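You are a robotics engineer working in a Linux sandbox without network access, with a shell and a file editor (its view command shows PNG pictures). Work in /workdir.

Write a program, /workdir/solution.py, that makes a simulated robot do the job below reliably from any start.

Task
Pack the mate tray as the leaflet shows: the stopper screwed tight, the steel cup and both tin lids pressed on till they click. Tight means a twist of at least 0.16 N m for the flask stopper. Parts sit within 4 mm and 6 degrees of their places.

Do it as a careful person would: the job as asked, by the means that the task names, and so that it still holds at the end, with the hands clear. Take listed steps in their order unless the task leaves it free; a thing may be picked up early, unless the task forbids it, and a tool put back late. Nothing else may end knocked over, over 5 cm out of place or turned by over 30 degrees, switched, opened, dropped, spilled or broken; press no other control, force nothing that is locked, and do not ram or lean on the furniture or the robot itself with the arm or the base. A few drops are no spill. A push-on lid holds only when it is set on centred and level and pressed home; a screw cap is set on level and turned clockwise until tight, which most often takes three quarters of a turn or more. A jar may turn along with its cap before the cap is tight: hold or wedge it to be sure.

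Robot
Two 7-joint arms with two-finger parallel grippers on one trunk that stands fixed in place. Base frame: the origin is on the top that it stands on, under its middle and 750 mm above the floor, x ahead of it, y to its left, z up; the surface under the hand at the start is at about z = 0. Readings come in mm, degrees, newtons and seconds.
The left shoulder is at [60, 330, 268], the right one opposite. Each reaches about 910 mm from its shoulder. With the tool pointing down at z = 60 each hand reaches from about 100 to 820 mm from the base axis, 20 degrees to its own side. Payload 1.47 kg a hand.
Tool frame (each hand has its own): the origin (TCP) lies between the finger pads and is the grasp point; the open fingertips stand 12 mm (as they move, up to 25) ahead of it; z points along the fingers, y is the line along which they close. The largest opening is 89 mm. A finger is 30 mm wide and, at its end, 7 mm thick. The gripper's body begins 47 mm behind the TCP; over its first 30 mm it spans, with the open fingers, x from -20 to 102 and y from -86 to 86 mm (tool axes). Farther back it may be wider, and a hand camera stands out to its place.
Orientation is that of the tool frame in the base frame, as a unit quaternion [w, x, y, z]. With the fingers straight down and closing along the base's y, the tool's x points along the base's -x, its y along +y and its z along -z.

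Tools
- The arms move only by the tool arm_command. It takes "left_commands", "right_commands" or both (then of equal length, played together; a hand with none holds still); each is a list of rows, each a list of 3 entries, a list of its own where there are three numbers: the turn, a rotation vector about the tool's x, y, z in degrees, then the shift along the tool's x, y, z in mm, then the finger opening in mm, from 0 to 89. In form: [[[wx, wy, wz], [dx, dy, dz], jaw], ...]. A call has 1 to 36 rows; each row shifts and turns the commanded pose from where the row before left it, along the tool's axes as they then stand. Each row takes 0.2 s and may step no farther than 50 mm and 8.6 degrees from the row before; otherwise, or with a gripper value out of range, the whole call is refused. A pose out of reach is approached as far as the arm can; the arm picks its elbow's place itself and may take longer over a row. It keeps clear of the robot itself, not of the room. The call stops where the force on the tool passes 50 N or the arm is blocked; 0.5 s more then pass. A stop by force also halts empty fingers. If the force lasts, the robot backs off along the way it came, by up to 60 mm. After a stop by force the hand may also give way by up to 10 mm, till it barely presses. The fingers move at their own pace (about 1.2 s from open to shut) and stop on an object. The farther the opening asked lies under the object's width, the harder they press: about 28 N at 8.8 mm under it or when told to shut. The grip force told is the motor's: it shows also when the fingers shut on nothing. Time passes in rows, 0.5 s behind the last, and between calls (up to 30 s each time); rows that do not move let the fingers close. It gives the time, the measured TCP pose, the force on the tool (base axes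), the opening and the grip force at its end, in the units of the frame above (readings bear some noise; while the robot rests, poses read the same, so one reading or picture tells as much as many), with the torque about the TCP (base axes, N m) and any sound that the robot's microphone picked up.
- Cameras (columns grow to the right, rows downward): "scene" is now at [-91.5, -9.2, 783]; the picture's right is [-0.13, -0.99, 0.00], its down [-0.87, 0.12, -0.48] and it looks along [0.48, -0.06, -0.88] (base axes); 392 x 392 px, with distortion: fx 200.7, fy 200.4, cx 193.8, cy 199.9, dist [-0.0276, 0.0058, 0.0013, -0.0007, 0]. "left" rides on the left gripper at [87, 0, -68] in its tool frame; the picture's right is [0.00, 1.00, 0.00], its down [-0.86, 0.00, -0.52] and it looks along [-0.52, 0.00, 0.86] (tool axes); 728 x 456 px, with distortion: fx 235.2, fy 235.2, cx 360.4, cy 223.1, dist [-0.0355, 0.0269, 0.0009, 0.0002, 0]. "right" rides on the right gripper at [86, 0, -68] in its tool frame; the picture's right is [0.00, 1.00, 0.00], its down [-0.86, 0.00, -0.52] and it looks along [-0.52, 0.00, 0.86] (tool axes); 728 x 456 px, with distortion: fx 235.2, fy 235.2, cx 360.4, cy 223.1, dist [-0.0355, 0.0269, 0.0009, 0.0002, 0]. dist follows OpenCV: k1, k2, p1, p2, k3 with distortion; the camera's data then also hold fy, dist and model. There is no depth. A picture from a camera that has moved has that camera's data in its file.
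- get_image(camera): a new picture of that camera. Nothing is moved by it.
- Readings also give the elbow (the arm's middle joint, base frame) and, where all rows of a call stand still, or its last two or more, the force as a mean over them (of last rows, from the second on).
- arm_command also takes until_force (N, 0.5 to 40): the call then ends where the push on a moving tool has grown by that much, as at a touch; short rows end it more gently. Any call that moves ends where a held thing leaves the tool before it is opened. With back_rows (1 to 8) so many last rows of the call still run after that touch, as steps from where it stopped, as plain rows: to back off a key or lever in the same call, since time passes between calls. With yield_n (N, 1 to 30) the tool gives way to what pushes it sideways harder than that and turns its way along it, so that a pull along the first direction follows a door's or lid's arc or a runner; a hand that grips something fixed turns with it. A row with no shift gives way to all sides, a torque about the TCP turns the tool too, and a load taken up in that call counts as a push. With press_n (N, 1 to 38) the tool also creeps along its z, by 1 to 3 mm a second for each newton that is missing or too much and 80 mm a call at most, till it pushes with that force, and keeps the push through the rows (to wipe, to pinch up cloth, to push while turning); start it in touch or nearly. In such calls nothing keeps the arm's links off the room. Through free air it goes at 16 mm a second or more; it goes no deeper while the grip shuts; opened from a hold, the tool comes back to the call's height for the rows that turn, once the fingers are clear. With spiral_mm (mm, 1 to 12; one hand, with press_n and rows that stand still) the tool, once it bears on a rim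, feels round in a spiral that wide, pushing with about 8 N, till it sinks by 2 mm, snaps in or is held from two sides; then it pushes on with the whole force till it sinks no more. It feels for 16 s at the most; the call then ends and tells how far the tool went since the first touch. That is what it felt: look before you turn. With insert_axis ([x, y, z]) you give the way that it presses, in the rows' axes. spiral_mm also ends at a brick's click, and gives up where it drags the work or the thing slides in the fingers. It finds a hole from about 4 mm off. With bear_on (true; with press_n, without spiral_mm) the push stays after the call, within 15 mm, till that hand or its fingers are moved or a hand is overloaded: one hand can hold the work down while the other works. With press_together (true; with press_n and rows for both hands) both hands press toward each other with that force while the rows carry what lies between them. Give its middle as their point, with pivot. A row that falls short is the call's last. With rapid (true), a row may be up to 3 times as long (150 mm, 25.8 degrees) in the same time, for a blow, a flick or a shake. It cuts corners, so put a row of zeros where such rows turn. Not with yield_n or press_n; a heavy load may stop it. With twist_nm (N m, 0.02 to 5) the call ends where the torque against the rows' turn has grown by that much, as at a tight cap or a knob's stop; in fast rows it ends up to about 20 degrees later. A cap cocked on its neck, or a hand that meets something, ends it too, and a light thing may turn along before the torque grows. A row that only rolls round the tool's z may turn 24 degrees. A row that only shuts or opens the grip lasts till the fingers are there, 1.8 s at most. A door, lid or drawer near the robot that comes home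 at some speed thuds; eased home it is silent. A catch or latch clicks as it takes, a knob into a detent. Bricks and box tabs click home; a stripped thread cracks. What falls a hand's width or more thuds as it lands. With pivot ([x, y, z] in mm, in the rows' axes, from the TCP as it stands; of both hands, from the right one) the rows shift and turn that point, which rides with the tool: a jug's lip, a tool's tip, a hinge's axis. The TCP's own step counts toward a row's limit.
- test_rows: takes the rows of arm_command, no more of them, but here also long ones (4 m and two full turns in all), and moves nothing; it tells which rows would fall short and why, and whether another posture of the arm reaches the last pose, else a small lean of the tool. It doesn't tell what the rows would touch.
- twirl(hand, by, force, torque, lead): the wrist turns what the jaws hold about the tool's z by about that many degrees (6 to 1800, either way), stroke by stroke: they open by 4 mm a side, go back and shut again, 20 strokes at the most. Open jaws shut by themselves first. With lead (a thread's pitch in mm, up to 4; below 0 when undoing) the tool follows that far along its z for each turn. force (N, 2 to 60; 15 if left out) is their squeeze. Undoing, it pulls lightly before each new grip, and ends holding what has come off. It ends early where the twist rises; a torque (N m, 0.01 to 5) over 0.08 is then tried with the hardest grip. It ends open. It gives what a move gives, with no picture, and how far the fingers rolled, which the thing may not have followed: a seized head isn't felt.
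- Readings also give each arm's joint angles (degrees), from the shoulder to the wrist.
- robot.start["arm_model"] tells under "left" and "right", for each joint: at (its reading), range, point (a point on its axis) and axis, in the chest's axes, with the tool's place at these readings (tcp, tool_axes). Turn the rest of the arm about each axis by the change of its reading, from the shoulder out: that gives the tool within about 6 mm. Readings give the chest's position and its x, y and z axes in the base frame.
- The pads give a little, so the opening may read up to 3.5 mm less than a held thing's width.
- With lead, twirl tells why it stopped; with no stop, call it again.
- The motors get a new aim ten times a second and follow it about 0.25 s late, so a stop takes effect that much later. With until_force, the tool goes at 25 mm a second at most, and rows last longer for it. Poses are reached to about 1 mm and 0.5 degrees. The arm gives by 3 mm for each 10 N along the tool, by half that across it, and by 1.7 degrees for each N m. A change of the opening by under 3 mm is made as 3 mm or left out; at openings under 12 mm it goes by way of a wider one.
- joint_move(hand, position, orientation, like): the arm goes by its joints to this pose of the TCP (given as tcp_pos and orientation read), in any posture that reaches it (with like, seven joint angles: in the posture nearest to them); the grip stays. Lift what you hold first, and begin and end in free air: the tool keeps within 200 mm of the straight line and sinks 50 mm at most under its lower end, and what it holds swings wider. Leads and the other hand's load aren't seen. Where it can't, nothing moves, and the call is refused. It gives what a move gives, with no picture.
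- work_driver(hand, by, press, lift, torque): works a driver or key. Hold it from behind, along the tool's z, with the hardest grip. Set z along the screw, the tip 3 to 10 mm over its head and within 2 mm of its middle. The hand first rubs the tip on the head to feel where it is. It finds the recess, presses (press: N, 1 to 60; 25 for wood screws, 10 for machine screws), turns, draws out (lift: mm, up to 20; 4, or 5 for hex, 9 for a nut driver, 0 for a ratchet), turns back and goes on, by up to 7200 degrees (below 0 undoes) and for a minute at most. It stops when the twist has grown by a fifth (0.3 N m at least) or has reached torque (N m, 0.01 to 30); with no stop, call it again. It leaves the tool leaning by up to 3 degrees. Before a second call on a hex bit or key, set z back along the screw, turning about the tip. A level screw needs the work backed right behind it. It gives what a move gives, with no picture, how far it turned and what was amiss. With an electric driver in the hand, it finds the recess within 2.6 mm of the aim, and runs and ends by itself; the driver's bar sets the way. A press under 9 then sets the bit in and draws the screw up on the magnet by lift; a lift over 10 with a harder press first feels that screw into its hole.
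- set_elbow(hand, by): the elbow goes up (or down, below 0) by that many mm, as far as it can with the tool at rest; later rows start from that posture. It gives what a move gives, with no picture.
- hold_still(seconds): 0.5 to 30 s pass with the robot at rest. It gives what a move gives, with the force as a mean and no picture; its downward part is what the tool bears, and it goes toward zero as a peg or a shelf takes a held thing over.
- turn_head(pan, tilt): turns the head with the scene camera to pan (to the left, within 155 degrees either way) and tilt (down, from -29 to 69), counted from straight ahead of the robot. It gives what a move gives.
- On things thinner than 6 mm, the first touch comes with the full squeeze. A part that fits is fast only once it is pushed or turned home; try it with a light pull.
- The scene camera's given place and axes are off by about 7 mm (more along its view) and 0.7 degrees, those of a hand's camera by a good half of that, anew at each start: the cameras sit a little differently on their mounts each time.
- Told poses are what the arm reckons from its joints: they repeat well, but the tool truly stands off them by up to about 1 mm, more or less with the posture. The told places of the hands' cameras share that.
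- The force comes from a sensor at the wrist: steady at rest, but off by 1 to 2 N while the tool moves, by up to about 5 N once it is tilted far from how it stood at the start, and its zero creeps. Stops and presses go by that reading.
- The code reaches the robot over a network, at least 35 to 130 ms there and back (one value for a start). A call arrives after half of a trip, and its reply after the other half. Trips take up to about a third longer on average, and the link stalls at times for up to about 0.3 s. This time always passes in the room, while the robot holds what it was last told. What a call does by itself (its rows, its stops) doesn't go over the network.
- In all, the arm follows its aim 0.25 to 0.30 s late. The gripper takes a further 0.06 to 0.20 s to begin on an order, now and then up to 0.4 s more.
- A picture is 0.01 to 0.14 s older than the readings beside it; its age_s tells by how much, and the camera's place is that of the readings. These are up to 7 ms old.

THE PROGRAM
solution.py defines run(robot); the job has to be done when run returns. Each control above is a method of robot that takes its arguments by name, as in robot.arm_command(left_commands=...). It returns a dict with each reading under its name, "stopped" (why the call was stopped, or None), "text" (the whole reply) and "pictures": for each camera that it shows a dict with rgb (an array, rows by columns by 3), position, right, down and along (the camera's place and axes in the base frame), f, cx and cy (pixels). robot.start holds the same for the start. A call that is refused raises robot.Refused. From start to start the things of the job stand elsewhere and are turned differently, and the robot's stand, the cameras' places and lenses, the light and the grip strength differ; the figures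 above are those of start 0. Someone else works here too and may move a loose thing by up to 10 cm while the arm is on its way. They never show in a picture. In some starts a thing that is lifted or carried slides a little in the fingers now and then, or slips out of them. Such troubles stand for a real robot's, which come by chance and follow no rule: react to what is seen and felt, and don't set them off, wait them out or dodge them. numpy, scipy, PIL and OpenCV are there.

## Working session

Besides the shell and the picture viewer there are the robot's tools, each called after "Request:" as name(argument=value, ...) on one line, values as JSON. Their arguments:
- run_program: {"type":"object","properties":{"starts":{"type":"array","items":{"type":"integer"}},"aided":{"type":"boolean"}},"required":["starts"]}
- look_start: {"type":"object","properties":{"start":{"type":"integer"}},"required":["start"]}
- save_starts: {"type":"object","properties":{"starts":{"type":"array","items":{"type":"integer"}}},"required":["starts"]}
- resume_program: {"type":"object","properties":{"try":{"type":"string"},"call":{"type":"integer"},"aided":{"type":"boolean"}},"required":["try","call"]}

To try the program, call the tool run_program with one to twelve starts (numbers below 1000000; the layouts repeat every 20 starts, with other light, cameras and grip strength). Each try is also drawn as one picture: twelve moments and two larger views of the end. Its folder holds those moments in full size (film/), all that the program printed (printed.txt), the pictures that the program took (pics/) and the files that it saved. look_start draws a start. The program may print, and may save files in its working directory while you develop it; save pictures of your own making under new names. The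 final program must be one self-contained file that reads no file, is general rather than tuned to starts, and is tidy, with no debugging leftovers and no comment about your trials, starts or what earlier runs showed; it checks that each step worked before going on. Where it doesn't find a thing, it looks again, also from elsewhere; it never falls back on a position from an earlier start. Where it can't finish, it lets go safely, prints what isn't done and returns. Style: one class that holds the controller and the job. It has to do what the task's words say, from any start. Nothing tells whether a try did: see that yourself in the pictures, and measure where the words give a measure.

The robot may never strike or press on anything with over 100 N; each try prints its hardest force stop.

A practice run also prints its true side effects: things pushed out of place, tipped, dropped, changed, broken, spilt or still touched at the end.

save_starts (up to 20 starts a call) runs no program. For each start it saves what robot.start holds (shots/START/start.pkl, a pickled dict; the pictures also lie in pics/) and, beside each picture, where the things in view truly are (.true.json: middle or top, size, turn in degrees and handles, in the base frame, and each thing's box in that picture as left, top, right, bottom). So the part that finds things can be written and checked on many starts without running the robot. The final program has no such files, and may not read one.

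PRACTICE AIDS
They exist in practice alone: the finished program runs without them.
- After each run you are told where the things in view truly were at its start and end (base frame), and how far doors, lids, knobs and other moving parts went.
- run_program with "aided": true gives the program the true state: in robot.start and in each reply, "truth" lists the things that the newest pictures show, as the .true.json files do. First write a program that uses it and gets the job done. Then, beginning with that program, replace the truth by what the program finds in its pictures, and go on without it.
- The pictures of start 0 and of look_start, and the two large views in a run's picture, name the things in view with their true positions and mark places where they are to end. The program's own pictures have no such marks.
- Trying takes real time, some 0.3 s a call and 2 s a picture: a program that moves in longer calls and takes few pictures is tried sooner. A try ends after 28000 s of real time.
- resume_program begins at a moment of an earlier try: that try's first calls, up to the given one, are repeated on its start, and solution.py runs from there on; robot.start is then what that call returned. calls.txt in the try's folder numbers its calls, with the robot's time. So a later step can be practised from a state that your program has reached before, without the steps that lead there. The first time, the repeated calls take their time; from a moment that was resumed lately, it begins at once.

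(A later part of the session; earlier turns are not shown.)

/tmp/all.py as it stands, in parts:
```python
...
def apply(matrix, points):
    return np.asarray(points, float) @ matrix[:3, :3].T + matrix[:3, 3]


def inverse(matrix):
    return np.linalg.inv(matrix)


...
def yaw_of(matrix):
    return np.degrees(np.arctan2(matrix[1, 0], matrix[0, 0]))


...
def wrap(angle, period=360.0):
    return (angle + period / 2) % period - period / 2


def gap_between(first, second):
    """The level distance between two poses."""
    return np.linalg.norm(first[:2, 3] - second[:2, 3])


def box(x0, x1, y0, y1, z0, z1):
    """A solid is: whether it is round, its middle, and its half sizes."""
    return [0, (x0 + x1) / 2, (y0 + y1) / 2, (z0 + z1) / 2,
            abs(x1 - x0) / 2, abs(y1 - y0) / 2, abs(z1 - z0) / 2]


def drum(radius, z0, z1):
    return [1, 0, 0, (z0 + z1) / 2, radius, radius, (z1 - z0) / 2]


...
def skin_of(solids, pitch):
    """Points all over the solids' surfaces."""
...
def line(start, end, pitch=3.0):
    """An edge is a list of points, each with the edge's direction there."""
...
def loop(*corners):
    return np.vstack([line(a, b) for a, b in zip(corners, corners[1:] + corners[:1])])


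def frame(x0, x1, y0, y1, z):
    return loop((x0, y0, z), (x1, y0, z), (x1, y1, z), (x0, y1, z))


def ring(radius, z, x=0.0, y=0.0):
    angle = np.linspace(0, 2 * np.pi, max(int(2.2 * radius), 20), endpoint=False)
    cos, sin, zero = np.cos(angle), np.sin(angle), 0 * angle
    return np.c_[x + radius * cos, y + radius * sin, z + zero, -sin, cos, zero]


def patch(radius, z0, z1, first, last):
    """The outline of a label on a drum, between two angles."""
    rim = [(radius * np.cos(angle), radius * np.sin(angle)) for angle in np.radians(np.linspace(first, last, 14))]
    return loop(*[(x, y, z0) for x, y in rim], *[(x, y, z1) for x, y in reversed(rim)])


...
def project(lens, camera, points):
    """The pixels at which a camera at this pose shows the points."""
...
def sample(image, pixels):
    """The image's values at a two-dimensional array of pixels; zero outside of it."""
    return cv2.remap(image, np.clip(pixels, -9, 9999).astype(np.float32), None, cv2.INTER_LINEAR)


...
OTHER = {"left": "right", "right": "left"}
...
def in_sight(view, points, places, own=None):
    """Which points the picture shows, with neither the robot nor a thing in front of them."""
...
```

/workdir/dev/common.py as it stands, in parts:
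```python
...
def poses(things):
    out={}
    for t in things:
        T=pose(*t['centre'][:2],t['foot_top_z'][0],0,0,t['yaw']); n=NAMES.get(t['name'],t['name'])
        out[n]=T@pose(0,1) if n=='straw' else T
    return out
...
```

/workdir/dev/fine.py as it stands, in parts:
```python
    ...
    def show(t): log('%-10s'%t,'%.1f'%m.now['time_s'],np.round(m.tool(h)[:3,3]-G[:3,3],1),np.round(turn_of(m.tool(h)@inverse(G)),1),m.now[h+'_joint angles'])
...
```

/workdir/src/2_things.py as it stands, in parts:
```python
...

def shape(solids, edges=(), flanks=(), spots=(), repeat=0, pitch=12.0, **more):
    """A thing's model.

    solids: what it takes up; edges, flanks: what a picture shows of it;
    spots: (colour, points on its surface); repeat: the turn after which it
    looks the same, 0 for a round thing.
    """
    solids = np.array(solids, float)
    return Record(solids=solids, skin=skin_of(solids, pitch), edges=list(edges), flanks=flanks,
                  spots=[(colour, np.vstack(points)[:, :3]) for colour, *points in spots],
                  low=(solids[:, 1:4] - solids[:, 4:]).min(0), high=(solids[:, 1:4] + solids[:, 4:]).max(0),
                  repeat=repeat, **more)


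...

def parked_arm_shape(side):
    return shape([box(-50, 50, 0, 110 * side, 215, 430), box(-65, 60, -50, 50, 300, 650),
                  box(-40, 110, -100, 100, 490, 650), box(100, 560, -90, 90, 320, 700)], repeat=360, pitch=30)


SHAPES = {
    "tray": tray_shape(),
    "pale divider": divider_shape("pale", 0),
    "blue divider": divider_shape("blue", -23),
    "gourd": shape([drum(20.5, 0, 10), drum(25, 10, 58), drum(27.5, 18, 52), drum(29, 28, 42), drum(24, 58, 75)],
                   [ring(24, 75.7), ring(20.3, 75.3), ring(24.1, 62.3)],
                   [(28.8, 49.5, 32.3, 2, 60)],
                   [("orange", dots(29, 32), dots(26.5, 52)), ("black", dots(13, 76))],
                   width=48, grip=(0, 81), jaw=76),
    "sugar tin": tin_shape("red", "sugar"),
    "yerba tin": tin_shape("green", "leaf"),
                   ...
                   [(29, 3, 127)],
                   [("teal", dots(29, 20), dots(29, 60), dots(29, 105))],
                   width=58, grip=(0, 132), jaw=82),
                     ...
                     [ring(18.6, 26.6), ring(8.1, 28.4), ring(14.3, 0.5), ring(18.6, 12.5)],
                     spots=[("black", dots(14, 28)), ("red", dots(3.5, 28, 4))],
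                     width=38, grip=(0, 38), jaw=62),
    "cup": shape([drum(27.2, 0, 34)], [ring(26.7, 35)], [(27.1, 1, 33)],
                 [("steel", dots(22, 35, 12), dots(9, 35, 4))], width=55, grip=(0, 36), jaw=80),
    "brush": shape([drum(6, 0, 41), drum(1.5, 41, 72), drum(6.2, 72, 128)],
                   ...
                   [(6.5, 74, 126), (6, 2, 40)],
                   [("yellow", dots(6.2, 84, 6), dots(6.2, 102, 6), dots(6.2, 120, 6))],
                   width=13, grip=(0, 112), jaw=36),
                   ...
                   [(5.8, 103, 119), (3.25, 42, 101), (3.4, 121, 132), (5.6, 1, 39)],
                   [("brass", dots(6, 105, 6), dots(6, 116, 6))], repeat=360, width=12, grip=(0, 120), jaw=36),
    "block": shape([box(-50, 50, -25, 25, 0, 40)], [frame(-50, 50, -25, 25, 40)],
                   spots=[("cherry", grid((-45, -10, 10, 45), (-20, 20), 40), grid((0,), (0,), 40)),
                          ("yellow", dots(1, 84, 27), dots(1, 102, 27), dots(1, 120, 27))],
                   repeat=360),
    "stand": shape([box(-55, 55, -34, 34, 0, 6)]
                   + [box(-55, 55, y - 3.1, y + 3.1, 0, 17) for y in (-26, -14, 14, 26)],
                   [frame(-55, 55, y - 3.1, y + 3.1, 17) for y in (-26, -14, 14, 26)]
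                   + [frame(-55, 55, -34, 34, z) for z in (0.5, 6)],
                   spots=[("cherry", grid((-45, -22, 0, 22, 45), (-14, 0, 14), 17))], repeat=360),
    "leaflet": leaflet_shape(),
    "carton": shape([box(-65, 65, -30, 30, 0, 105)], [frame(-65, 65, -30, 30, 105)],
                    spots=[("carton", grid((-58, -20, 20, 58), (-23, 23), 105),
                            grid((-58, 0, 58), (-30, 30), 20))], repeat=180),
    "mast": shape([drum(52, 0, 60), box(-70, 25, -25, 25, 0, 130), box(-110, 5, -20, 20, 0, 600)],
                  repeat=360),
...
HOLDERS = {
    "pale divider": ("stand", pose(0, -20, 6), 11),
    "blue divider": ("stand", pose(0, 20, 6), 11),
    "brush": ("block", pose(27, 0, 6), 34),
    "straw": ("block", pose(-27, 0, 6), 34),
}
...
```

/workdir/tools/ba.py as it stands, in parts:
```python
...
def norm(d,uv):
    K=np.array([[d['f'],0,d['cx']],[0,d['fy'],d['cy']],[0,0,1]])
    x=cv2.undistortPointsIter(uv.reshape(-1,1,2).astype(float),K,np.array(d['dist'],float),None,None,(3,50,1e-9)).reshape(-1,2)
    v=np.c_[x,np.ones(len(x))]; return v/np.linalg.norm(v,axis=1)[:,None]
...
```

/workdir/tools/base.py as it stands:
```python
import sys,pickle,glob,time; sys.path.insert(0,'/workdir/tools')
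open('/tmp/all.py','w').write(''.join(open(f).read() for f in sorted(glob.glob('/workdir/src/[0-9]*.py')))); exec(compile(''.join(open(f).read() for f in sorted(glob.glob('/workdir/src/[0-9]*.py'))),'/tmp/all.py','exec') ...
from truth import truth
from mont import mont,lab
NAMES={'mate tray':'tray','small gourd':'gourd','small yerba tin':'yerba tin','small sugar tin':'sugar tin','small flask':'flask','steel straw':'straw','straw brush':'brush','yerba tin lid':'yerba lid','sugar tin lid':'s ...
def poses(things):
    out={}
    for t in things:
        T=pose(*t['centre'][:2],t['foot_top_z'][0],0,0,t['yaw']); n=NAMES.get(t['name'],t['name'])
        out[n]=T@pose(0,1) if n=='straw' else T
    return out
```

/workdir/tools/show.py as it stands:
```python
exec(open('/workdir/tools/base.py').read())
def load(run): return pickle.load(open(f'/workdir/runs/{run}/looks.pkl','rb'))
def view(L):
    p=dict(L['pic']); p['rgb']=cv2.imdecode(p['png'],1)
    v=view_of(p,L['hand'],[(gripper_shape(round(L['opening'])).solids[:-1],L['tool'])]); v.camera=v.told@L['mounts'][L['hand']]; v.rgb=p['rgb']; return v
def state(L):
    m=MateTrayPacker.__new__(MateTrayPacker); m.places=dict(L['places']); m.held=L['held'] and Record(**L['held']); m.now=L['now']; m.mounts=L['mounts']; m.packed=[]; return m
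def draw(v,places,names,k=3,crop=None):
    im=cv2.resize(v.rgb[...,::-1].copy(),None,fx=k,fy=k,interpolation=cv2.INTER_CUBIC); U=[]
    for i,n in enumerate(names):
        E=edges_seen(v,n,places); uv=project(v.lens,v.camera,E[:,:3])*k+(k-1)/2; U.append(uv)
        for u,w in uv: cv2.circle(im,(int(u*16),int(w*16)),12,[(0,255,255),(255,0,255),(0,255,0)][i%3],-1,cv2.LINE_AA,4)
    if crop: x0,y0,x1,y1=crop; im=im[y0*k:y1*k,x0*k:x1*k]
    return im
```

View /workdir/v/a.png

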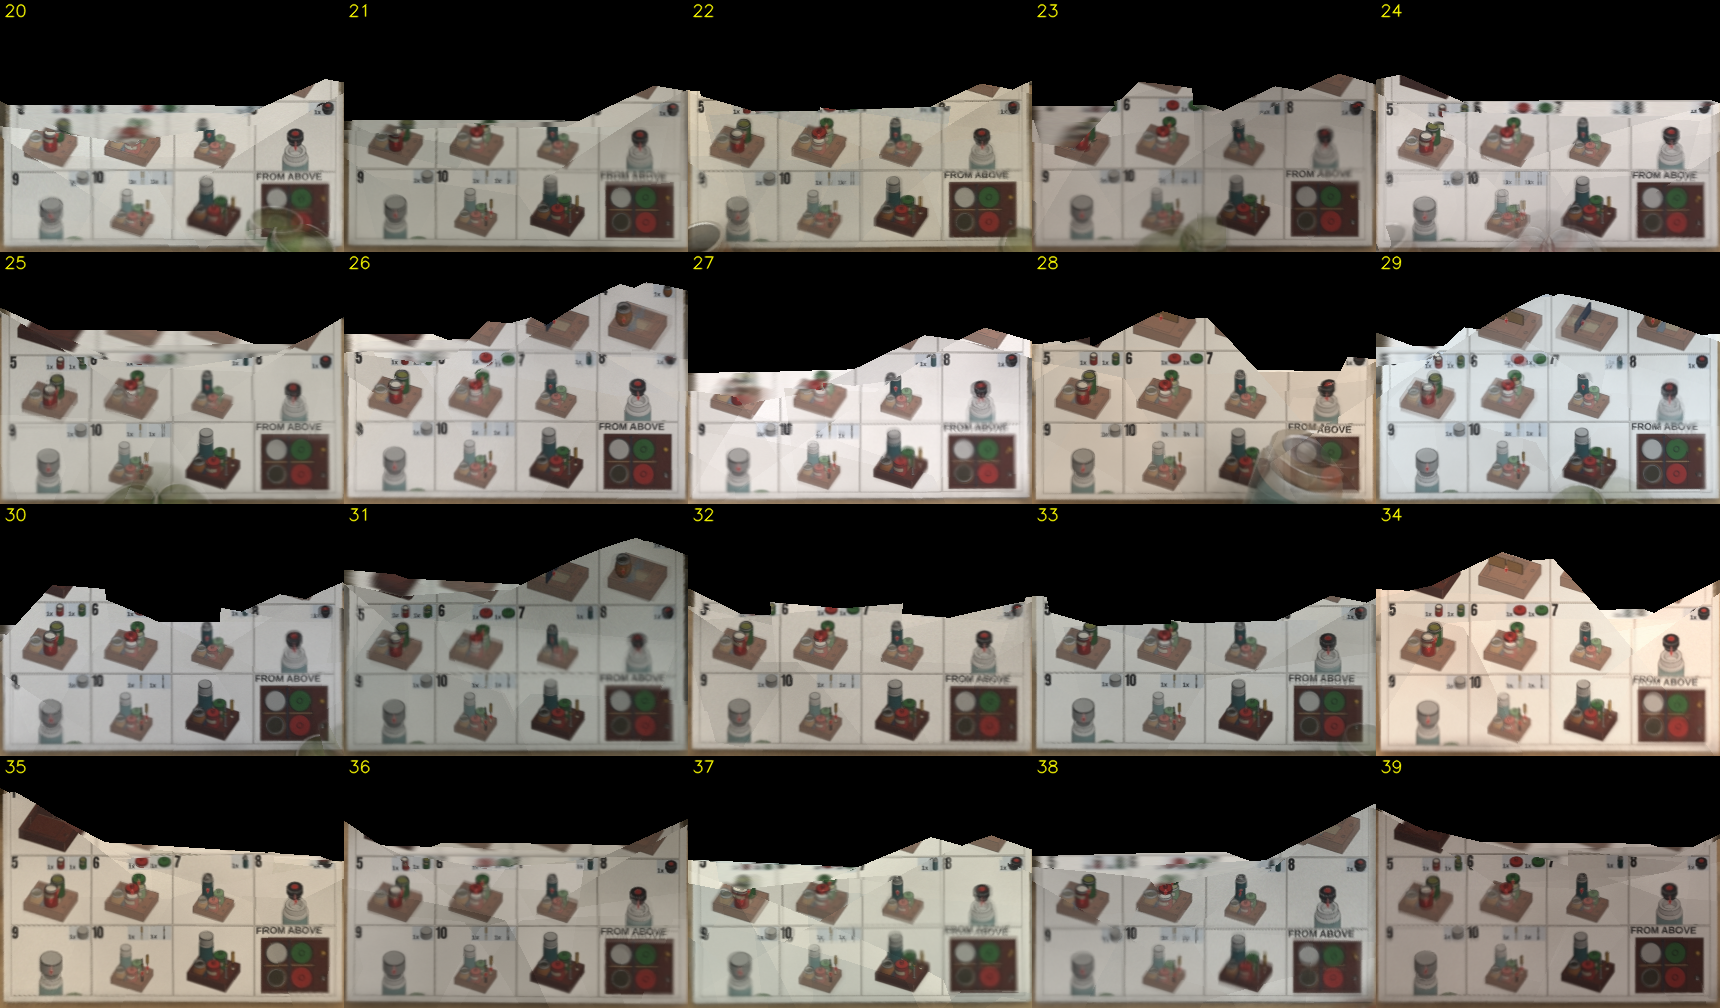

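```bash
cd /workdir; cp -r src /tmp/src_022; python - <<'E'
import re
p='src/2_things.py'; s=open(p).read()
a=s.index('def shape('); b=s.index('def parked_arm_shape')
s=s[:a]+'''def shape(solids, edges=(), flanks=(), spots=None, repeat=0, pitch=12.0, **more):
    """A thing's model.

    solids: what it takes up; edges, flanks: the lines that a picture shows of it;
    spots: for each of its colours, points that show it; repeat: the turn after
    which it looks the same, 0 for a round thing.
    """
    solids = np.array(solids, float)
    return Record(solids=solids, skin=skin_of(solids, pitch), edges=list(edges), flanks=flanks,
                  spots={colour: np.vstack(points) for colour, points in (spots or {}).items()},
                  low=(solids[:, 1:4] - solids[:, 4:]).min(0), high=(solids[:, 1:4] + solids[:, 4:]).max(0),
                  repeat=repeat, **more)


def dots(radius, z, up=1.0, out=0.0, count=8, x=0.0):
    """A circle of spots; each is a point and the way that it faces."""
    angle = np.linspace(0, 2 * np.pi, count, endpoint=False)
    cos, sin, one = np.cos(angle), np.sin(angle), np.ones(count)
    return np.c_[x + radius * cos, radius * sin, z * one, out * cos, out * sin, up * one]


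def girdle(radius, *heights, count=8, x=0.0):
    return np.vstack([dots(radius, z, 0, 1, count, x) for z in heights])


def grid(xs, ys, z, facing=(0, 0, 1)):
    return np.array([(x, y, z, *facing) for x in xs for y in ys], float)


def fence(x, y, z, up=0.0):
    """Spots that face outward from the four sides of a rectangle."""
    shares = np.array([-0.8, 0, 0.8])
    return np.vstack([spots for side in (-1, 1) for spots in (grid([side * x], shares * y, z, (side, 0, up)),
                                                              grid(shares * x, [side * y], z, (0, side, up)))])


def ground(radius):
    return [dots(radius + 10, 0, 0.3, 1, 12)]


def tray_shape():
    return shape(
        [box(-88, 88, -72, 72, 0, 8), box(-88, -78, -72, 72, 0, 44), box(46, 88, -72, 72, 0, 44),
         box(-88, 88, -72, -62, 0, 44), box(-88, 88, 62, 72, 0, 44)],
        [frame(-87.9, 87.9, -71.9, 71.9, 44), frame(-78, 46, -62, 62, 44),
         ring(6.7, 44, 73, 32), ring(6.7, 44, 73, -32)],
        spots={"cherry": [grid((-82, 82), (-66, 0, 66), 44), grid((-40, 0, 40), (-66, 66), 44), fence(88, 72, 10)],
               "table": [fence(98, 82, 0, 0.3)]}, repeat=360)


def divider_shape(colour, grip_x):
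    faces = [loop((-66, y, 2), (-66, y, 41), (-61, y, 46), (61, y, 46), (66, y, 41), (66, y, 2),
                  (64, y, 0), (-64, y, 0)) for y in (-2, 2)]
    ends = [line((x, -2, z), (x, 2, z), 1.0) for x, z in ((-66, 41), (66, 41), (-66, 2), (66, 2))]
    return shape([box(-66, 66, -2, 2, 0, 41), box(-61, 61, -2, 2, 0, 46)], faces + ends,
                 spots={colour: [grid((-60, -36, -12, 12, 36, 60), [2 * side], z, (0, side, 0))
                                 for side in (-1, 1) for z in (5, 23, 40)]},
                 repeat=180, width=4, grip=(grip_x, 53), jaw=22)


def tin_shape(colour, filling):
    labels = girdle(28.6, 54, 66, count=24)
    return shape([drum(28.5, 0, 78), drum(25.5, 78, 87)],
                 [ring(25.5, 87.3), ring(23.55, 87.7), ring(28.6, 77.8), ring(28.6, 0.4),
                  patch(28.6, 51.3, 68.6, 37, 143), patch(28.6, 51.3, 68.6, -143, -37)],
                 [(28.5, 2, 77)],
                 {colour: [girdle(28.5, 8, 38), dots(20, 0, -1), labels[np.abs(labels[:, 4]) < 0.55]],
                  filling: [dots(12, 86, 1, 0, 5)], "label": [labels[np.abs(labels[:, 4]) > 0.65]],
                  "table": ground(28.5)},
                 repeat=180, width=57, grip=(0, 80), jaw=80)


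def lid_shape(colour):
    return shape([drum(28.4, 0, 12), drum(8, 12, 26)],
                 [ring(28.3, 11.7), ring(7.9, 25.1), ring(28.3, 0.2)],
                 spots={colour: [dots(23, 12, count=12), dots(4, 26, count=3), dots(23, 2, -1, count=12)],
                        "table": ground(28.4)},
                 width=16, grip=(0, 40), jaw=40)


def leaflet_shape():
    face = [grid(xs, [-96 + 0.577 * z], z, (0, -0.87, 0.5))
            for xs, z in (((-200, -130, -60, 0, 60, 130, 200), 7), ((-203, -90, 10, 203), 50), ((-203, 203), 110))]
    beside = [grid((-200, -130, -60, 0, 60, 130, 200), [-108], 0),
              *(grid([222 * side], (-90, -50), 0, (side, -1, 0.3)) for side in (-1, 1))]
    return shape([box(-210, 210, -96 + 0.577 * z, 96, 0, z + 22) for z in range(0, 265, 22)],
                 spots={"paper": face, "table": beside}, repeat=360)


'''+s[b:]
s=s.replace('''                   [("orange", dots(29, 32), dots(26.5, 52)), ("black", dots(13, 76))],''','''                   {"orange": [girdle(25, 14), girdle(28.8, 32), girdle(26.5, 50), dots(12, 0, -1)],
                    "black": [dots(12, 75, count=5)], "table": ground(29)},''')
s=s.replace('''[("teal", dots(29, 20), dots(29, 60), dots(29, 105))],''','''{"teal": [girdle(29, 10, 45, 80, 118), dots(20, 0, -1)],
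                    "white": [dots(19.5, 152)], "table": ground(29)},''')
s=s.replace('''spots=[("black", dots(14, 28)), ("red", dots(3.5, 28, 4))],''','''spots={"black": [dots(14, 27), girdle(18.6, 20)], "red": [dots(3, 28, count=4)],
                            "table": ground(18.6)},''')
s=s.replace('''[("steel", dots(22, 35, 12), dots(9, 35, 4))], width=55''','''{"steel": [dots(22, 35, count=12), dots(9, 35, count=4), dots(22, 0, -1, count=12)],
                  "table": ground(27.2)},
                 width=55''')
s=s.replace('''[("yellow", dots(6.2, 84, 6), dots(6.2, 102, 6), dots(6.2, 120, 6))],''','''{"yellow": [girdle(4, 78, 93, 108, 123, count=4)], "white": [girdle(3, 6, 20, 34, count=4)]},''')
s=s.replace('''[("brass", dots(6, 105, 6), dots(6, 116, 6))], repeat=360''','''{"brass": [girdle(3, 106, 116, count=4)], "steel": [girdle(2, 8, 30, 55, 80, 130, count=4)]},
                   repeat=360''')
a=s.index('    "block": shape'); b=s.index('    "mast": shape')
s=s[:a]+'''    "block": shape([box(-50, 50, -25, 25, 0, 40)], [frame(-50, 50, -25, 25, 40)],
                   spots={"cherry": [grid((-44, -8, 8, 44), (-19, 19), 40), fence(50, 25, 10)],
                          "table": [fence(60, 35, 0, 0.3)]}, repeat=360),
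    "stand": shape([box(-55, 55, -34, 34, 0, 6)]
                   + [box(-55, 55, y - 3.1, y + 3.1, 0, 17) for y in (-26, -14, 14, 26)],
                   [frame(-55, 55, y - 3.1, y + 3.1, 17) for y in (-26, -14, 14, 26)]
                   + [frame(-55, 55, -34, 34, z) for z in (0.5, 6)],
                   spots={"shaded": [grid((-48, -16, 16, 48), (-28, 0, 28), 12)], "table": [fence(66, 45, 0, 0.3)]},
                   repeat=360),
    "leaflet": leaflet_shape(),
    "carton": shape([box(-65, 65, -30, 30, 0, 105)], [frame(-65, 65, -30, 30, 105)],
                    spots={"carton": [grid((-58, -20, 20, 58), (-23, 23), 105), fence(65, 30, 12)],
                           "table": [fence(75, 40, 0, 0.3)]}, repeat=180),
'''+s[b:]
open(p,'w').write(s)
E
cat > src/5_finding.py <<'E'


# ---------------------------------------------------------------- finding by colours

def table_colour(views):
    """The table's colour in one camera's pictures."""
    points = np.array([(x, y, 0.0) for x in range(120, 481, 15) for y in range(-390, 391, 15)])
    return np.median(np.vstack([sample(view.image, project(view.lens, view.camera, points)[None])[0]
                                [in_sight(view, points, {})] for view in views]), axis=0)


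def tints_of(view, table):
    """A picture's red and blue against its green, and its brightness, all measured from the table's."""
    red, green, blue = np.moveaxis(np.log((view.image + 6) / (table + 6)), 2, 0)
    return np.dstack([red - green, blue - green, (red + green + blue) / 3]).astype(np.float32)
E
cat > tools/colfit.py <<'E'
exec(open('/workdir/tools/show.py').read())
S=pickle.load(open('runs/set.pkl','rb')); D={}
for s,d in S.items():
    P=poses(d['truth'].values()); V=[]
    for L in d['looks']: L['mounts']=d['mounts']; V.append(view(L))
    T={h:table_colour([v for v in V[:8] if v.hand==h]) for h in OTHER}; places={**d['looks'][0]['places'],**P}
    for v in V:
        F=tints_of(v,T[v.hand])
        for n in P:
            eye=apply(inverse(P[n]),v.camera[:3,3])
            if np.linalg.norm(eye)>650: continue
            for c,sp in SHAPES[n].spots.items():
                ray=eye-sp[:,:3]; ok=(ray*sp[:,3:]).sum(1)>.25*np.linalg.norm(ray,axis=1); pts=apply(P[n],sp[ok,:3])
                if len(pts): pts=pts[in_sight(v,pts,{k:p for k,p in places.items() if k!=n})]
                if len(pts): D.setdefault((c,n),[]).append(sample(F,project(v.lens,v.camera,pts)[None])[0])
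        pts=np.array([(x,y,0.) for x in range(-400,-200,20) for y in range(-600,600,40)]); pts=pts[in_sight(v,pts,places)]
        if len(pts): D.setdefault(('floor',''),[]).append(sample(F,project(v.lens,v.camera,pts)[None])[0])
D={k:np.vstack(v) for k,v in D.items()}; pickle.dump(D,open('runs/col.pkl','wb'))
for k,X in sorted(D.items()):
    if k[0]!='table' or k[1] in('tray','cup','leaflet'): print('%-22s'%' '.join(k),'%5d'%len(X),*['%5.2f %5.2f %5.2f |'%tuple(np.percentile(X[:,i],[10,50,90])) for i in range(3)])
E
python tools/colfit.py
```

```text
black gourd              648 -0.18 -0.10 -0.00 | -0.13  0.05  0.25 | -2.44 -1.58 -1.23 |
black stopper           2123 -0.17 -0.12  0.02 |  0.04  0.26  0.30 | -1.33 -0.72 -0.32 |
blue blue divider       1685 -0.36 -0.26 -0.12 |  0.22  0.35  0.52 | -1.36 -1.09 -0.70 |
brass straw              424 -0.00  0.15  0.31 | -1.21 -0.64 -0.32 | -0.93 -0.52  0.09 |
carton carton            619  0.22  0.24  0.30 | -0.39 -0.32 -0.27 | -0.92 -0.22 -0.07 |
cherry block            1769  0.13  0.35  0.41 | -0.24 -0.10  0.18 | -1.26 -0.57 -0.10 |
cherry tray             3207  0.09  0.27  0.38 | -0.10  0.06  0.22 | -0.83 -0.34  0.04 |
floor                  26867  0.12  0.16  0.20 |  0.07  0.08  0.11 | -0.21  0.04  0.27 |
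green yerba lid         2746 -0.74 -0.58 -0.44 | -0.33 -0.13 -0.00 | -0.46 -0.20  0.03 |
green yerba tin         1982 -0.63 -0.43 -0.21 | -0.44 -0.38 -0.22 | -1.13 -0.84 -0.54 |
label sugar tin         1657 -0.08  0.00  0.14 | -0.03  0.06  0.13 | -0.44 -0.15  0.19 |
label yerba tin         1570 -0.18 -0.11 -0.04 | -0.07  0.04  0.12 | -0.44 -0.13  0.21 |
leaf yerba tin           800 -0.22 -0.20 -0.19 | -0.23 -0.20 -0.18 | -0.46 -0.25 -0.08 |
orange gourd            1186  0.15  0.25  0.30 | -0.44 -0.36 -0.17 | -1.04 -0.74 -0.44 |
pale pale divider       1672  0.06  0.15  0.24 | -0.36 -0.25 -0.13 | -1.42 -0.96 -0.06 |
paper leaflet           1982 -0.17 -0.15 -0.14 |  0.20  0.22  0.23 |  0.17  0.31  0.44 |
red stopper              810  0.44  0.63  0.94 |  0.09  0.22  0.26 | -0.54 -0.15  0.12 |
red sugar lid           2550  0.38  0.61  0.86 |  0.10  0.21  0.25 | -0.49 -0.22  0.04 |
red sugar tin           2019  0.39  0.69  0.87 | -0.13 -0.06 -0.00 | -1.15 -0.85 -0.53 |
shaded stand            1154  0.00  0.29  0.43 | -0.17  0.01  0.25 | -1.68 -1.03 -0.43 |
steel cup               2628 -0.21 -0.15 -0.09 |  0.15  0.25  0.31 | -0.11  0.20  0.71 |
steel straw              641 -0.01  0.06  0.22 | -0.08 -0.02  0.07 | -0.63 -0.36 -0.19 |
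sugar sugar tin          779 -0.19 -0.17 -0.16 |  0.23  0.24  0.26 |  0.19  0.40  0.56 |
table cup                927 -0.02 -0.00  0.02 | -0.03 -0.01  0.02 | -0.38 -0.19 -0.03 |
table leaflet           1469 -0.02  0.00  0.02 | -0.04 -0.01  0.01 | -0.33 -0.15 -0.01 |
table tray               690 -0.02  0.00  0.03 | -0.04  0.00  0.03 | -0.69 -0.26  0.00 |
teal flask              1810 -0.66 -0.46 -0.19 |  0.06  0.18  0.27 | -1.08 -0.78 -0.49 |
white flask             1014 -0.20 -0.16 -0.10 |  0.16  0.25  0.31 | -0.10  0.36  0.70 |
yellow brush             750  0.09  0.13  0.17 | -1.15 -0.97 -0.72 | -0.68 -0.47 -0.22 |
```

```bash
cd /workdir; python - <<'E'
p='src/2_things.py'; s=open(p).read()
s=s.replace('''{"brass": [girdle(3, 106, 116, count=4)], "steel": [girdle(2, 8, 30, 55, 80, 130, count=4)]},
                   repeat=360''','''{"brass": [girdle(3, 106, 116, count=4)]}, repeat=360''')
s=s.replace(''', "white": [girdle(3, 6, 20, 34, count=4)]}''','}')
s=s.replace('tin_shape("red", "sugar")','tin_shape("red", "white")').replace('{"paper": face','{"white": face')
open(p,'w').write(s)
E
cat > src/5_finding.py <<'E'


# ---------------------------------------------------------------- finding by colours

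# Each colour's middle and spread, in the terms of tints_of.
COLOURS = {
    "table": ((0.0, 0.0, -0.2), (0.025, 0.03, 0.3)),
    "black": ((-0.1, 0.15, -1.3), (0.08, 0.12, 0.55)),
    "blue": ((-0.26, 0.4, -0.8), (0.09, 0.11, 0.45)),
    "brass": ((0.16, -0.7, -0.5), (0.12, 0.22, 0.45)),
    "carton": ((0.25, -0.33, -0.4), (0.05, 0.06, 0.4)),
    "cherry": ((0.29, 0.0, -0.5), (0.09, 0.13, 0.45)),
    "green": ((-0.52, -0.25, -0.5), (0.14, 0.14, 0.45)),
    "label": ((-0.05, 0.05, -0.14), (0.09, 0.07, 0.3)),
    "leaf": ((-0.2, -0.2, -0.25), (0.04, 0.05, 0.3)),
    "orange": ((0.24, -0.33, -0.7), (0.06, 0.1, 0.35)),
    "pale": ((0.08, -0.18, -0.3), (0.07, 0.09, 0.6)),
    "red": ((0.66, 0.1, -0.5), (0.14, 0.14, 0.45)),
    "shaded": ((0.25, 0.02, -1.05), (0.13, 0.15, 0.4)),
    "steel": ((-0.15, 0.24, 0.15), (0.05, 0.07, 0.4)),
    "teal": ((-0.45, 0.17, -0.75), (0.14, 0.09, 0.35)),
    "white": ((-0.16, 0.23, 0.35), (0.04, 0.05, 0.25)),
    "yellow": ((0.13, -0.95, -0.45), (0.07, 0.18, 0.4)),
}
WHOLE_TABLE = (-60, -720), (720, 720)


def table_colour(views):
    """The table's colour in one camera's pictures."""
    points = np.array([(x, y, 0.0) for x in range(120, 481, 15) for y in range(-390, 391, 15)])
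    return np.median(np.vstack([sample(view.image, project(view.lens, view.camera, points)[None])[0]
                                [in_sight(view, points, {})] for view in views]), axis=0)


def tints_of(view, table):
    """A picture's red and blue against its green, and its brightness, all measured from the table's."""
    red, green, blue = np.moveaxis(np.log((view.image + 6) / (table + 6)), 2, 0)
    return np.dstack([red - green, blue - green, (red + green + blue) / 3]).astype(np.float32)


def colour_map(view, colour):
    """How much each pixel is of that colour, from 0 to 1."""
    middle, spread = np.float32(COLOURS[colour])
    share = 1 / (1 + ((((view.tints - middle) / spread) ** 2).sum(2) / 7) ** 3)
    return share if colour in ("table", "label") else share * (1 - colour_map(view, "table"))


def clear_map(view, places):
    """Which pixels show neither the robot nor one of these things."""
    height, width = view.image.shape[:2]
    fx, fy, cx, cy, *distortion = view.lens
    pixels = np.stack(np.meshgrid(np.arange(2.0, width, 4), np.arange(2.0, height, 4)), -1)
    rays = cv2.undistortPoints(pixels.reshape(-1, 1, 2), np.array([[fx, 0, cx], [0, fy, cy], [0, 0, 1]]),
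                               np.array(distortion))[:, 0]
    rays = np.c_[rays, np.ones(len(rays))] @ view.camera[:3, :3].T
    ends = view.camera[:3, 3] + rays * (view.camera[2, 3] / np.maximum(-rays[:, 2:], 0.1))
    return cv2.resize(np.float32(in_sight(view, ends, places)).reshape(pixels.shape[:2]), (width, height))


def likeness(views, maps, spots, poses):
    """How well the pictures show each colour at its spots, for a thing at each of the poses."""
    total = np.ones(len(poses))
    for colour, local in spots.items():
        points = local[:, :3] @ poses[:, :3, :3].transpose(0, 2, 1) + poses[:, None, :3, 3]
        facings = local[:, 3:] @ poses[:, :3, :3].transpose(0, 2, 1)
        sums = np.zeros((len(poses), 2)) + len(local) * np.array([0.1, 0.5])
        for view, shares in zip(views, maps[colour]):
            rays = view.camera[:3, 3] - points
            distance = np.sqrt((rays * rays).sum(2))
            weights = ((rays * facings).sum(2) > 0.15 * distance) * np.minimum(400 / distance, 1) ** 2
            sums += (sample(shares, project(view.lens, view.camera, points)) * weights[..., None]).sum(1)
        total *= sums[:, 0] / sums[:, 1] + 0.03
    return total ** (1 / len(spots))


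def scatter(poses, pivot, shifts, turns):
    """The poses, each shifted and turned about a point of the thing."""
    moved = poses.copy()
    moved[:, :3, :3] = Rotation.from_rotvec(turns, degrees=True).as_matrix() @ poses[:, :3, :3]
    moved[:, :3, 3] += shifts + (poses - moved)[:, :3, :3] @ pivot
    return moved


def distinct(poses, scores, probes, apart, count):
    """The best of the poses, such that no two carry the probe points to nearly the same place."""
    points = probes @ poses[:, :3, :3].transpose(0, 2, 1) + poses[:, None, :3, 3]
    left, chosen = np.argsort(-scores), []
    while len(left) and len(chosen) < count:
        chosen.append(left[0])
        left = left[np.abs(points[left] - points[left[0]]).max((1, 2)) > apart]
    return poses[chosen], scores[chosen]


def search(views, model, spots, area, known):
    """The poses in the area at which the pictures best show a standing thing's colours, with their scores."""
    random, maps = np.random.default_rng(0), {colour: [] for colour in spots}
    for view in views:
        clear = clear_map(view, known)
        for colour in spots:
            maps[colour].append(np.dstack([colour_map(view, colour) * clear, clear]))
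    freedom = np.array([1, 1, 0]), np.array([0, 0, 1 if model.repeat else 0])
    middle, reach = (model.low + model.high) / 2, np.linalg.norm(model.high[:2])
    probes = middle + np.outer([-1, 1], (reach * freedom[1][2], 0, 0))
    poses = scatter(np.tile(np.eye(4), (30000, 1, 1)), middle, np.c_[random.uniform(*area, (30000, 2)), np.zeros(30000)],
                    random.uniform(-180, 180, (30000, 3)) * freedom[1])
    poses, scores = distinct(poses, likeness(views, maps, spots, poses), probes, 20, 100)
    for spread, count in ((12, 50), (9, 25), (6, 12), (4, 8), (3, 6), (2, 4), (1, 4)):
        noise = random.normal(0, spread, (2, len(poses), 3000 // max(len(poses), 20), 3))
        noise[:, :, 0] = 0
        poses = scatter(poses.repeat(noise.shape[2], 0), middle, noise[0].reshape(-1, 3) * freedom[0],
                        noise[1].reshape(-1, 3) * freedom[1] * 60 / reach)
        poses, scores = distinct(poses, likeness(views, maps, spots, poses), probes, 20, count)
    return poses, scores
E
cat > tools/t_find.py <<'E'
exec(open('/workdir/tools/show.py').read())
S=pickle.load(open('runs/set.pkl','rb'))
for s in map(int,sys.argv[1:]):
    d=S[s]; P=poses(d['truth'].values()); V=[view(L) for L in d['looks'][:8]]
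    for h in OTHER:
        T=table_colour([v for v in V if v.hand==h])
        for v in V:
            if v.hand==h: v.tints=tints_of(v,T)
    known=dict(d['looks'][0]['places']); out=[]; t=time.time()
    for n in ['leaflet','tray','carton','flask','sugar tin','yerba tin','gourd','block','stand','sugar lid','yerba lid','stopper','cup']:
        spots=dict(SHAPES[n].spots)
        for part,(host,seat,_) in HOLDERS.items():
            if host==n:
                for c,sp in SHAPES[part].spots.items(): spots[c]=np.c_[apply(seat,sp[:,:3]),sp[:,3:]][apply(seat,sp[:,:3])[:,2]>20]
        ps,sc=search(V,SHAPES[n],spots,WHOLE_TABLE,{k:p for k,p in known.items() if not SHAPES[k].spots or k=='leaflet' or (set(SHAPES[k].spots)&set(spots))-{'table'}})
        e=gap_between(ps[0],P[n]); y=wrap(yaw_of(ps[0])-yaw_of(P[n]),SHAPES[n].repeat or 1e-9)
        nxt=max([b for a,b in zip(ps,sc) if gap_between(a,ps[0])>25]+[0])
        out.append('%s%s %.0f/%.0f %.2f %.2f'%('**' if e>9 or abs(y)>9 else '',n[:2]+n[-2:],e,y,sc[0],nxt)); known[n]=ps[0] if e<20 else P[n]
    print(s,'%.0fs'%(time.time()-t),' | '.join(out),flush=True)
E
export OMP_NUM_THREADS=1; python tools/t_find.py 20 23 & python tools/t_find.py 31 37; wait
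```

```text
31 40s leet 2/-0 0.89 0.78 | tray 6/1 0.73 0.00 | caon 1/-4 0.77 0.00 | flsk 3/0 0.72 0.49 | **suin 1/11 0.71 0.00 | yein 4/5 0.65 0.00 | gord 8/-0 0.62 0.00 | blck 5/1 0.65 0.00 | stnd 4/1 0.66 0.00 | suid 2/0 0.78 0.00 | yeid 5/-0 0.70 0.00 | ster 3/-0 0.76 0.40 | cuup 2/-0 0.86 0.00
20 40s leet 6/-0 0.89 0.76 | **tray 7/-179 0.70 0.00 | **caon 12/2 0.67 0.62 | flsk 3/-0 0.68 0.46 | suin 3/-3 0.72 0.00 | yein 2/7 0.72 0.00 | gord 5/0 0.71 0.00 | blck 2/-1 0.67 0.00 | stnd 7/0 0.63 0.00 | suid 3/-0 0.72 0.00 | yeid 5/-0 0.81 0.00 | ster 1/0 0.70 0.40 | cuup 2/-0 0.85 0.00
23 41s leet 3/-0 0.82 0.72 | **tray 13/0 0.69 0.00 | caon 4/1 0.70 0.63 | flsk 7/0 0.67 0.48 | suin 8/-0 0.61 0.00 | **yein 8/18 0.67 0.00 | gord 5/0 0.72 0.00 | blck 7/3 0.55 0.45 | stnd 5/-1 0.57 0.00 | **suid 10/-0 0.69 0.00 | yeid 3/-0 0.77 0.49 | ster 3/0 0.70 0.38 | cuup 7/0 0.72 0.00
37 42s leet 7/1 0.90 0.78 | tray 2/-0 0.73 0.00 | caon 4/1 0.73 0.00 | flsk 2/0 0.74 0.00 | suin 4/-3 0.71 0.00 | yein 3/-3 0.70 0.00 | gord 3/0 0.74 0.00 | blck 3/-1 0.73 0.45 | stnd 1/1 0.71 0.52 | suid 1/-0 0.80 0.00 | yeid 5/-0 0.70 0.51 | ster 3/0 0.84 0.42 | cuup 6/-0 0.81 0.00
```

```bash
cd /workdir; cat > tools/slides.py <<'E'
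exec(open('/workdir/tools/show.py').read())
BACK={v:k for k,v in NAMES.items()}
for r in [r for g in sys.argv[1:] for r in sorted(glob.glob('runs/'+g))]:
    Ls=load(r.split('/')[-1]); out=[]; n=0; prev=None
    for i,L in enumerate(Ls):
        t=L['truth'].get(BACK.get(L['step'],L['step']))
        if not t: continue
        loc=apply(inverse(L['tool']),t['centre'])
        if not L['held']: prev=loc; first=True; continue
        if first and prev is not None:
            n+=1; d=loc-prev
            if np.abs(d[[0,2]]).max()>2.5 or t['tilt']>2: out.append((i,L['step'],np.round(d).tolist(),t['tilt']))
        elif prev is not None and np.abs(loc-prev).max()>2.5: out.append((i,'later',L['step'],np.round(loc-prev).tolist(),t['tilt']))
        first=False; prev=loc
    print(r[5:],n,out)
E
python tools/slides.py '02[02]_*' | cut -c1-330; grep -h "left the tool" runs/02[02]*/log.txt | cut -c1-220
```

```text
020_start20 6 [(36, 'later', 'sugar tin', [-1.0, 0.0, 4.0], 1)]
020_start21 2 [(24, 'later', 'pale divider', [0.0, 0.0, 3.0], 1)]
020_start22 1 []
020_start23 2 [(22, 'later', 'pale divider', [0.0, 1.0, 3.0], 1)]
020_start24 1 []
020_start25 2 []
020_start26 1 [(19, 'later', 'pale divider', [0.0, -1.0, 4.0], 2)]
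020_start27 2 []
020_start28 6 []
020_start29 2 []
020_start30 13 []
020_start31 2 [(17, 'pale divider', [-0.0, -2.0, 5.0], 1), (23, 'blue divider', [-0.0, 1.0, 3.0], 3)]
022_start32 1 []
022_start33 5 []
022_start34 12 []
022_start35 8 []
022_start36 12 []
022_start37 1 []
022_start38 13 [(103, 'straw', [1.0, 1.0, 3.0], 0)]
022_start39 2 []
022_start41 2 [(31, 'pale divider', [-0.0, -2.0, 5.0], 0), (34, 'later', 'pale divider', [0.0, 1.0, 6.0], 1)]
022_start42 1 []
022_start43 15 []
022_start46 2 []
   #180 275.6 joint l   [461.8, 579.3, 296.8] F [-0.1, 0.2, 0.0] Tz -0.01 o 0.0 stopped (left hand): the held thing left the tool {'heard': 'thud, thud'} [-30, -1, -2, 107, 0, 74, -17]
RuntimeError: the left arm was stopped: stopped (left hand): the held thing left the tool; the commanded pose is now the measured one
   #92 152.6 arm_c l 4  [403.0, 293.4, 243.7] F [0.2, 0.0, -0.3] Tz -0.02 o 0.0 stopped in row 4 (left hand): the held thing left the tool  
TROUBLE blue divider the left hand fell short: stopped in row 4 (left hand): the held thing left the tool; the commanded pose is now the measured one
   #127 197.8 joint r   [52.6, -729.9, 322.8] F [-14.4, 0.1, 0.1] Tz -0.02 o 0.0 stopped (right hand): the held thing left the tool {'heard': 'thud'} [-87, -15, -4, 117, 0, 78, -15]
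RuntimeError: the right arm was stopped: stopped (right hand): the held thing left the tool; the commanded pose is now the measured one
   #311 524.7 arm_c r 5  [480.7, -225.4, 140.2] F [0.5, 0.2, -0.1] Tz 0.03 o 40.3 stopped in row 5 (right hand): the held thing left the tool  
TROUBLE yerba tin the right hand fell short: stopped in row 5 (right hand): the held thing left the tool; the commanded pose is now the measured one
```

```bash
cd /workdir; cat dev/divmap.py; tail -n 40 runs/024_start38/log.txt | cut -c1-200; for r in 37 39; do grep -E "TROUBLE" runs/022_start$r/log.txt | head -3; grep -B8 -m1 "TROUBLE" runs/022_start$r/log.txt | grep -E "joint|arm_c" | tail -2 | cut -c1-200; done
```

```text
exec(open('/workdir/dev/common.py').read())
def run(robot):
    robot.start.setdefault('arm_model',pickle.load(open('/workdir/shots/0/start.pkl','rb'))['arm_model'])
    d=MateTrayPacker(Spy(robot)); L=pickle.load(open('/workdir/runs/022_start38/looks.pkl','rb'))[30]; h=L['hand']; d.jaws[h]=0
    d.places=L['places']; d.mounts=L['mounts']; d.held=Record(**L['held']); d.packed=L['packed']; d.robot.handled=lambda:'blue divider'
    T=np.round(d.held.pose); T[:3,3]=d.held.pose[:3,3]*(1,0,1); d.held.pose=T
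    over=lambda z: raised(d.places['tray']@d.held.seat@inverse(d.held.pose),z)
    for mode in ('u3','yield','u6'):
      for dx,dy in ((0,0),(.7,0),(-.7,0),(1.4,0),(-1.4,0),(0,.7),(0,-.7)):
        d.settle(h,over(50)); v=d.look(h); d.measure_held(v); d.confirm([v],'tray'); off=pose(*over(0)[:3,:3]@(dx,dy,0))
        d.settle(h,off@over(39)); rows=[[[0,0,0],[0,0,1.2],0]]*10
        try:
          if mode=='yield': d.play(h,rows,yield_n=1,until_force=5)
          if mode=='u3': d.play(h,rows,until_force=3)
          if mode=='u6': d.play(h,rows,until_force=6)
          if mode=='steps':
            for z in (35,32,29,26):
                d.settle(h,off@over(z))
                if d.now[h+'_ft_force'][2]>3: break
        except RuntimeError as e: log('MAP',e); break
        rel=inverse(over(0))@d.tool(h)
        log('MAP',mode,dx,dy,'held',six(d.held.pose)[:3],'ry %.1f'%lean_of(d.held.pose@DOWN),'->',six(rel),'F',d.now[h+'_ft_force'],d.now[h+'_ft_torque'])
        d.aims[h]=d.tool(h); d.move(h,at_height(d.aims[h],over(50)[2,3]),8)
   #79 282.1 joint l   [152.3, -71.9, 110.8] F [0.0, 0.0, -0.5] Tz 0.0 o 4.0   [68, 0, 10, 138, 0, 42, -108]
   #82 284.2 joint l   [152.0, -72.8, 99.8] F [1.0, -0.1, -0.3] Tz 0.0 o 4.0   [67, 1, 10, 139, 0, 40, -108]
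   #83 286.8 arm_c l 10 {'yield_n': 1, 'until_force': 5} [152.6, -72.4, 88.6] F [2.9, 0.2, 0.8] Tz -0.03 o 4.0   
MAP yield 0 -0.7 held [-25.0, 0.1, 52.9] ry 0.2 -> [-0.5, -0.6, -27.7, -0.1, 0.0, -0.1] F [2.9, 0.2, 0.8] [0.05, -0.03, -0.03]
   #84 288.0 arm_c l 3  [151.5, -71.6, 109.8] F [-0.1, 0.1, -0.7] Tz 0.01 o 4.0   
   #85 288.9 joint l   [151.6, -71.8, 110.7] F [-0.2, 0.1, -0.5] Tz 0.0 o 4.0   [67, 0, 10, 138, 0, 42, -108]
   #88 291.0 joint l   [151.9, -71.8, 99.5] F [-0.1, 0.2, -1.0] Tz 0.01 o 4.0   [67, 1, 10, 139, 0, 40, -108]
   #89 293.6 arm_c l 10 {'until_force': 6} [152.1, -71.8, 87.6] F [0.4, -0.1, -0.6] Tz 0.0 o 4.0   
MAP u6 0 0 held [-24.4, 0.0, 52.8] ry 0.2 -> [-0.2, -0.2, -26.7, -0.1, 0.2, -0.1] F [0.4, -0.1, -0.6] [-0.03, -0.01, 0.0]
   #90 294.8 arm_c l 3  [151.4, -71.3, 110.7] F [0.1, 0.0, -0.5] Tz 0.0 o 4.0   
   #91 295.6 joint l   [151.5, -71.6, 111.2] F [0.0, -0.1, -0.4] Tz 0.0 o 4.0   [67, 0, 10, 138, 0, 42, -108]
   #94 297.8 joint l   [150.3, -71.9, 99.6] F [0.0, 0.3, -0.5] Tz 0.0 o 4.0   [67, 1, 11, 139, 0, 40, -108]
   #95 300.0 arm_c l 10 {'until_force': 6} [151.4, -71.9, 94.2] F [0.8, 0.7, 0.2] Tz -0.01 o 4.0 stopped in row 8 (left hand): touch  
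MAP u6 0.7 0 held [-24.6, 0.0, 52.9] ry 0.1 -> [-0.2, -0.5, -33.3, -0.1, 0.3, -0.2] F [0.8, 0.7, 0.2] [-0.05, 0.03, -0.01]
   #96 301.4 arm_c l 3  [151.0, -71.5, 111.1] F [0.0, 0.3, -0.7] Tz 0.0 o 4.0   
   #97 302.2 joint l   [151.0, -71.6, 110.9] F [0.0, 0.3, -0.5] Tz 0.0 o 4.0   [66, 0, 11, 138, 0, 42, -108]
   #100 304.4 joint l   [152.1, -72.2, 99.8] F [0.4, 0.0, -0.7] Tz 0.0 o 4.0   [66, 1, 11, 139, -1, 40, -107]
   #101 307.0 arm_c l 10 {'until_force': 6} [152.4, -71.3, 87.9] F [0.2, 0.3, -0.5] Tz 0.0 o 4.0   
MAP u6 -0.7 0 held [-24.4, 0.1, 52.9] ry 0.1 -> [-1.0, 0.2, -27.0, -0.0, -0.2, -0.2] F [0.2, 0.3, -0.5] [-0.05, 0.06, 0.0]
   #102 308.2 arm_c l 3  [152.2, -71.4, 111.4] F [0.0, 0.2, -0.6] Tz 0.0 o 4.0   
   #103 309.0 joint l   [150.9, -71.6, 111.2] F [0.1, 0.1, -0.6] Tz 0.0 o 4.0   [66, -1, 11, 139, 0, 42, -107]
   #106 311.2 joint l   [150.6, -71.2, 99.8] F [0.3, 0.3, -0.5] Tz 0.0 o 4.0   [66, 1, 11, 139, -1, 40, -107]
   #107 313.4 arm_c l 10 {'until_force': 6} [150.6, -71.3, 93.0] F [1.9, 0.1, -1.4] Tz 0.0 o 4.0 stopped in row 8 (left hand): touch  
MAP u6 1.4 0 held [-24.5, 0.4, 52.9] ry 0.1 -> [1.1, 0.2, -32.1, -0.0, -0.4, -0.2] F [1.9, 0.1, -1.4] [-0.03, -0.07, 0.0]
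   #108 314.6 arm_c l 3  [149.8, -71.6, 112.2] F [0.1, 0.2, -0.5] Tz -0.01 o 4.0   
   #109 315.5 joint l   [151.6, -71.8, 110.8] F [0.1, 0.1, -0.6] Tz 0.01 o 4.0   [66, 0, 12, 139, 0, 42, -107]
   #112 317.8 joint l   [151.2, -71.5, 100.0] F [0.3, 0.4, -0.3] Tz -0.01 o 4.0   [66, 1, 12, 140, -2, 39, -106]
   #113 320.3 arm_c l 10 {'until_force': 6} [150.6, -71.5, 92.1] F [-0.4, 0.2, 0.1] Tz 0.0 o 4.0 stopped in row 10 (left hand): touch  
MAP u6 -1.4 0 held [-24.1, 0.2, 53.5] ry 1.2 -> [-1.2, -0.2, -31.1, 0.1, -0.4, -0.1] F [-0.4, 0.2, 0.1] [-0.02, 0.02, 0.0]
   #114 321.5 arm_c l 3  [151.9, -71.5, 111.2] F [0.3, 0.0, -0.6] Tz -0.01 o 4.0   
   #115 322.4 joint l   [149.6, -71.2, 110.9] F [0.4, 0.1, -0.7] Tz -0.01 o 4.0   [66, -1, 12, 139, -1, 41, -106]
   #118 324.5 joint l   [151.0, -70.7, 99.6] F [0.3, 0.2, -0.5] Tz -0.01 o 4.0   [65, 1, 12, 140, -2, 39, -106]
   #119 327.1 arm_c l 10 {'until_force': 6} [150.6, -70.7, 87.8] F [0.5, 0.3, -0.4] Tz 0.0 o 4.0   
MAP u6 0 0.7 held [-23.5, 0.2, 53.5] ry 1.2 -> [-0.3, 0.7, -26.8, 0.0, 0.1, -0.1] F [0.5, 0.3, -0.4] [-0.05, 0.1, 0.0]
   #120 328.3 arm_c l 3  [150.9, -71.0, 111.3] F [0.2, 0.3, -0.6] Tz -0.01 o 4.0   
   #121 329.2 joint l   [150.5, -72.0, 110.8] F [0.3, 0.4, -0.7] Tz -0.01 o 4.0   [65, -1, 13, 139, -1, 42, -106]
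   #124 331.3 joint l   [149.7, -72.2, 99.6] F [0.3, 0.3, -0.3] Tz 0.0 o 4.0   [65, 1, 13, 140, -2, 40, -106]
   #125 333.9 arm_c l 10 {'until_force': 6} [149.9, -71.9, 88.2] F [0.8, 1.0, 0.0] Tz -0.03 o 4.0   
MAP u6 0 -0.7 held [-24.2, 0.4, 53.5] ry 1.4 -> [-0.8, -0.5, -27.2, -0.0, 0.3, -0.1] F [0.8, 1.0, 0.0] [0.01, 0.11, -0.03]
   #126 335.1 arm_c l 3  [150.1, -72.3, 111.0] F [0.1, 0.1, -0.8] Tz 0.0 o 4.0   
TROUBLE pale divider the pale divider can't be put in as it is held
TROUBLE pale divider the pale divider can't be put in as it is held
TROUBLE pale divider the pale divider can't be put in as it is held
   #75 136.9 arm_c r 4  [362.8, 106.0, 253.1] F [0.0, -0.3, 0.1] Tz 0.0 o 4.0   
   #76 139.3 joint r   [224.4, -183.8, 253.3] F [0.2, -0.1, 0.6] Tz 0.0 o 4.0   [43, -54, -1, 154, -1, 80, -112]
TROUBLE blue divider the blue divider doesn't go into the tray
TROUBLE blue divider the blue divider can't be put in as it is held
TROUBLE blue divider the blue divider can't be put in as it is held
   #138 253.1 arm_c l 31 {'until_force': 3} [367.8, -72.5, 91.9] F [0.5, -0.4, -0.5] Tz -0.02 o 4.1 stopped in row 15 (left hand): touch  
   #139 254.3 arm_c l 3  [367.8, -72.3, 112.8] F [0.6, -0.3, -0.2] Tz -0.01 o 4.1   
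```

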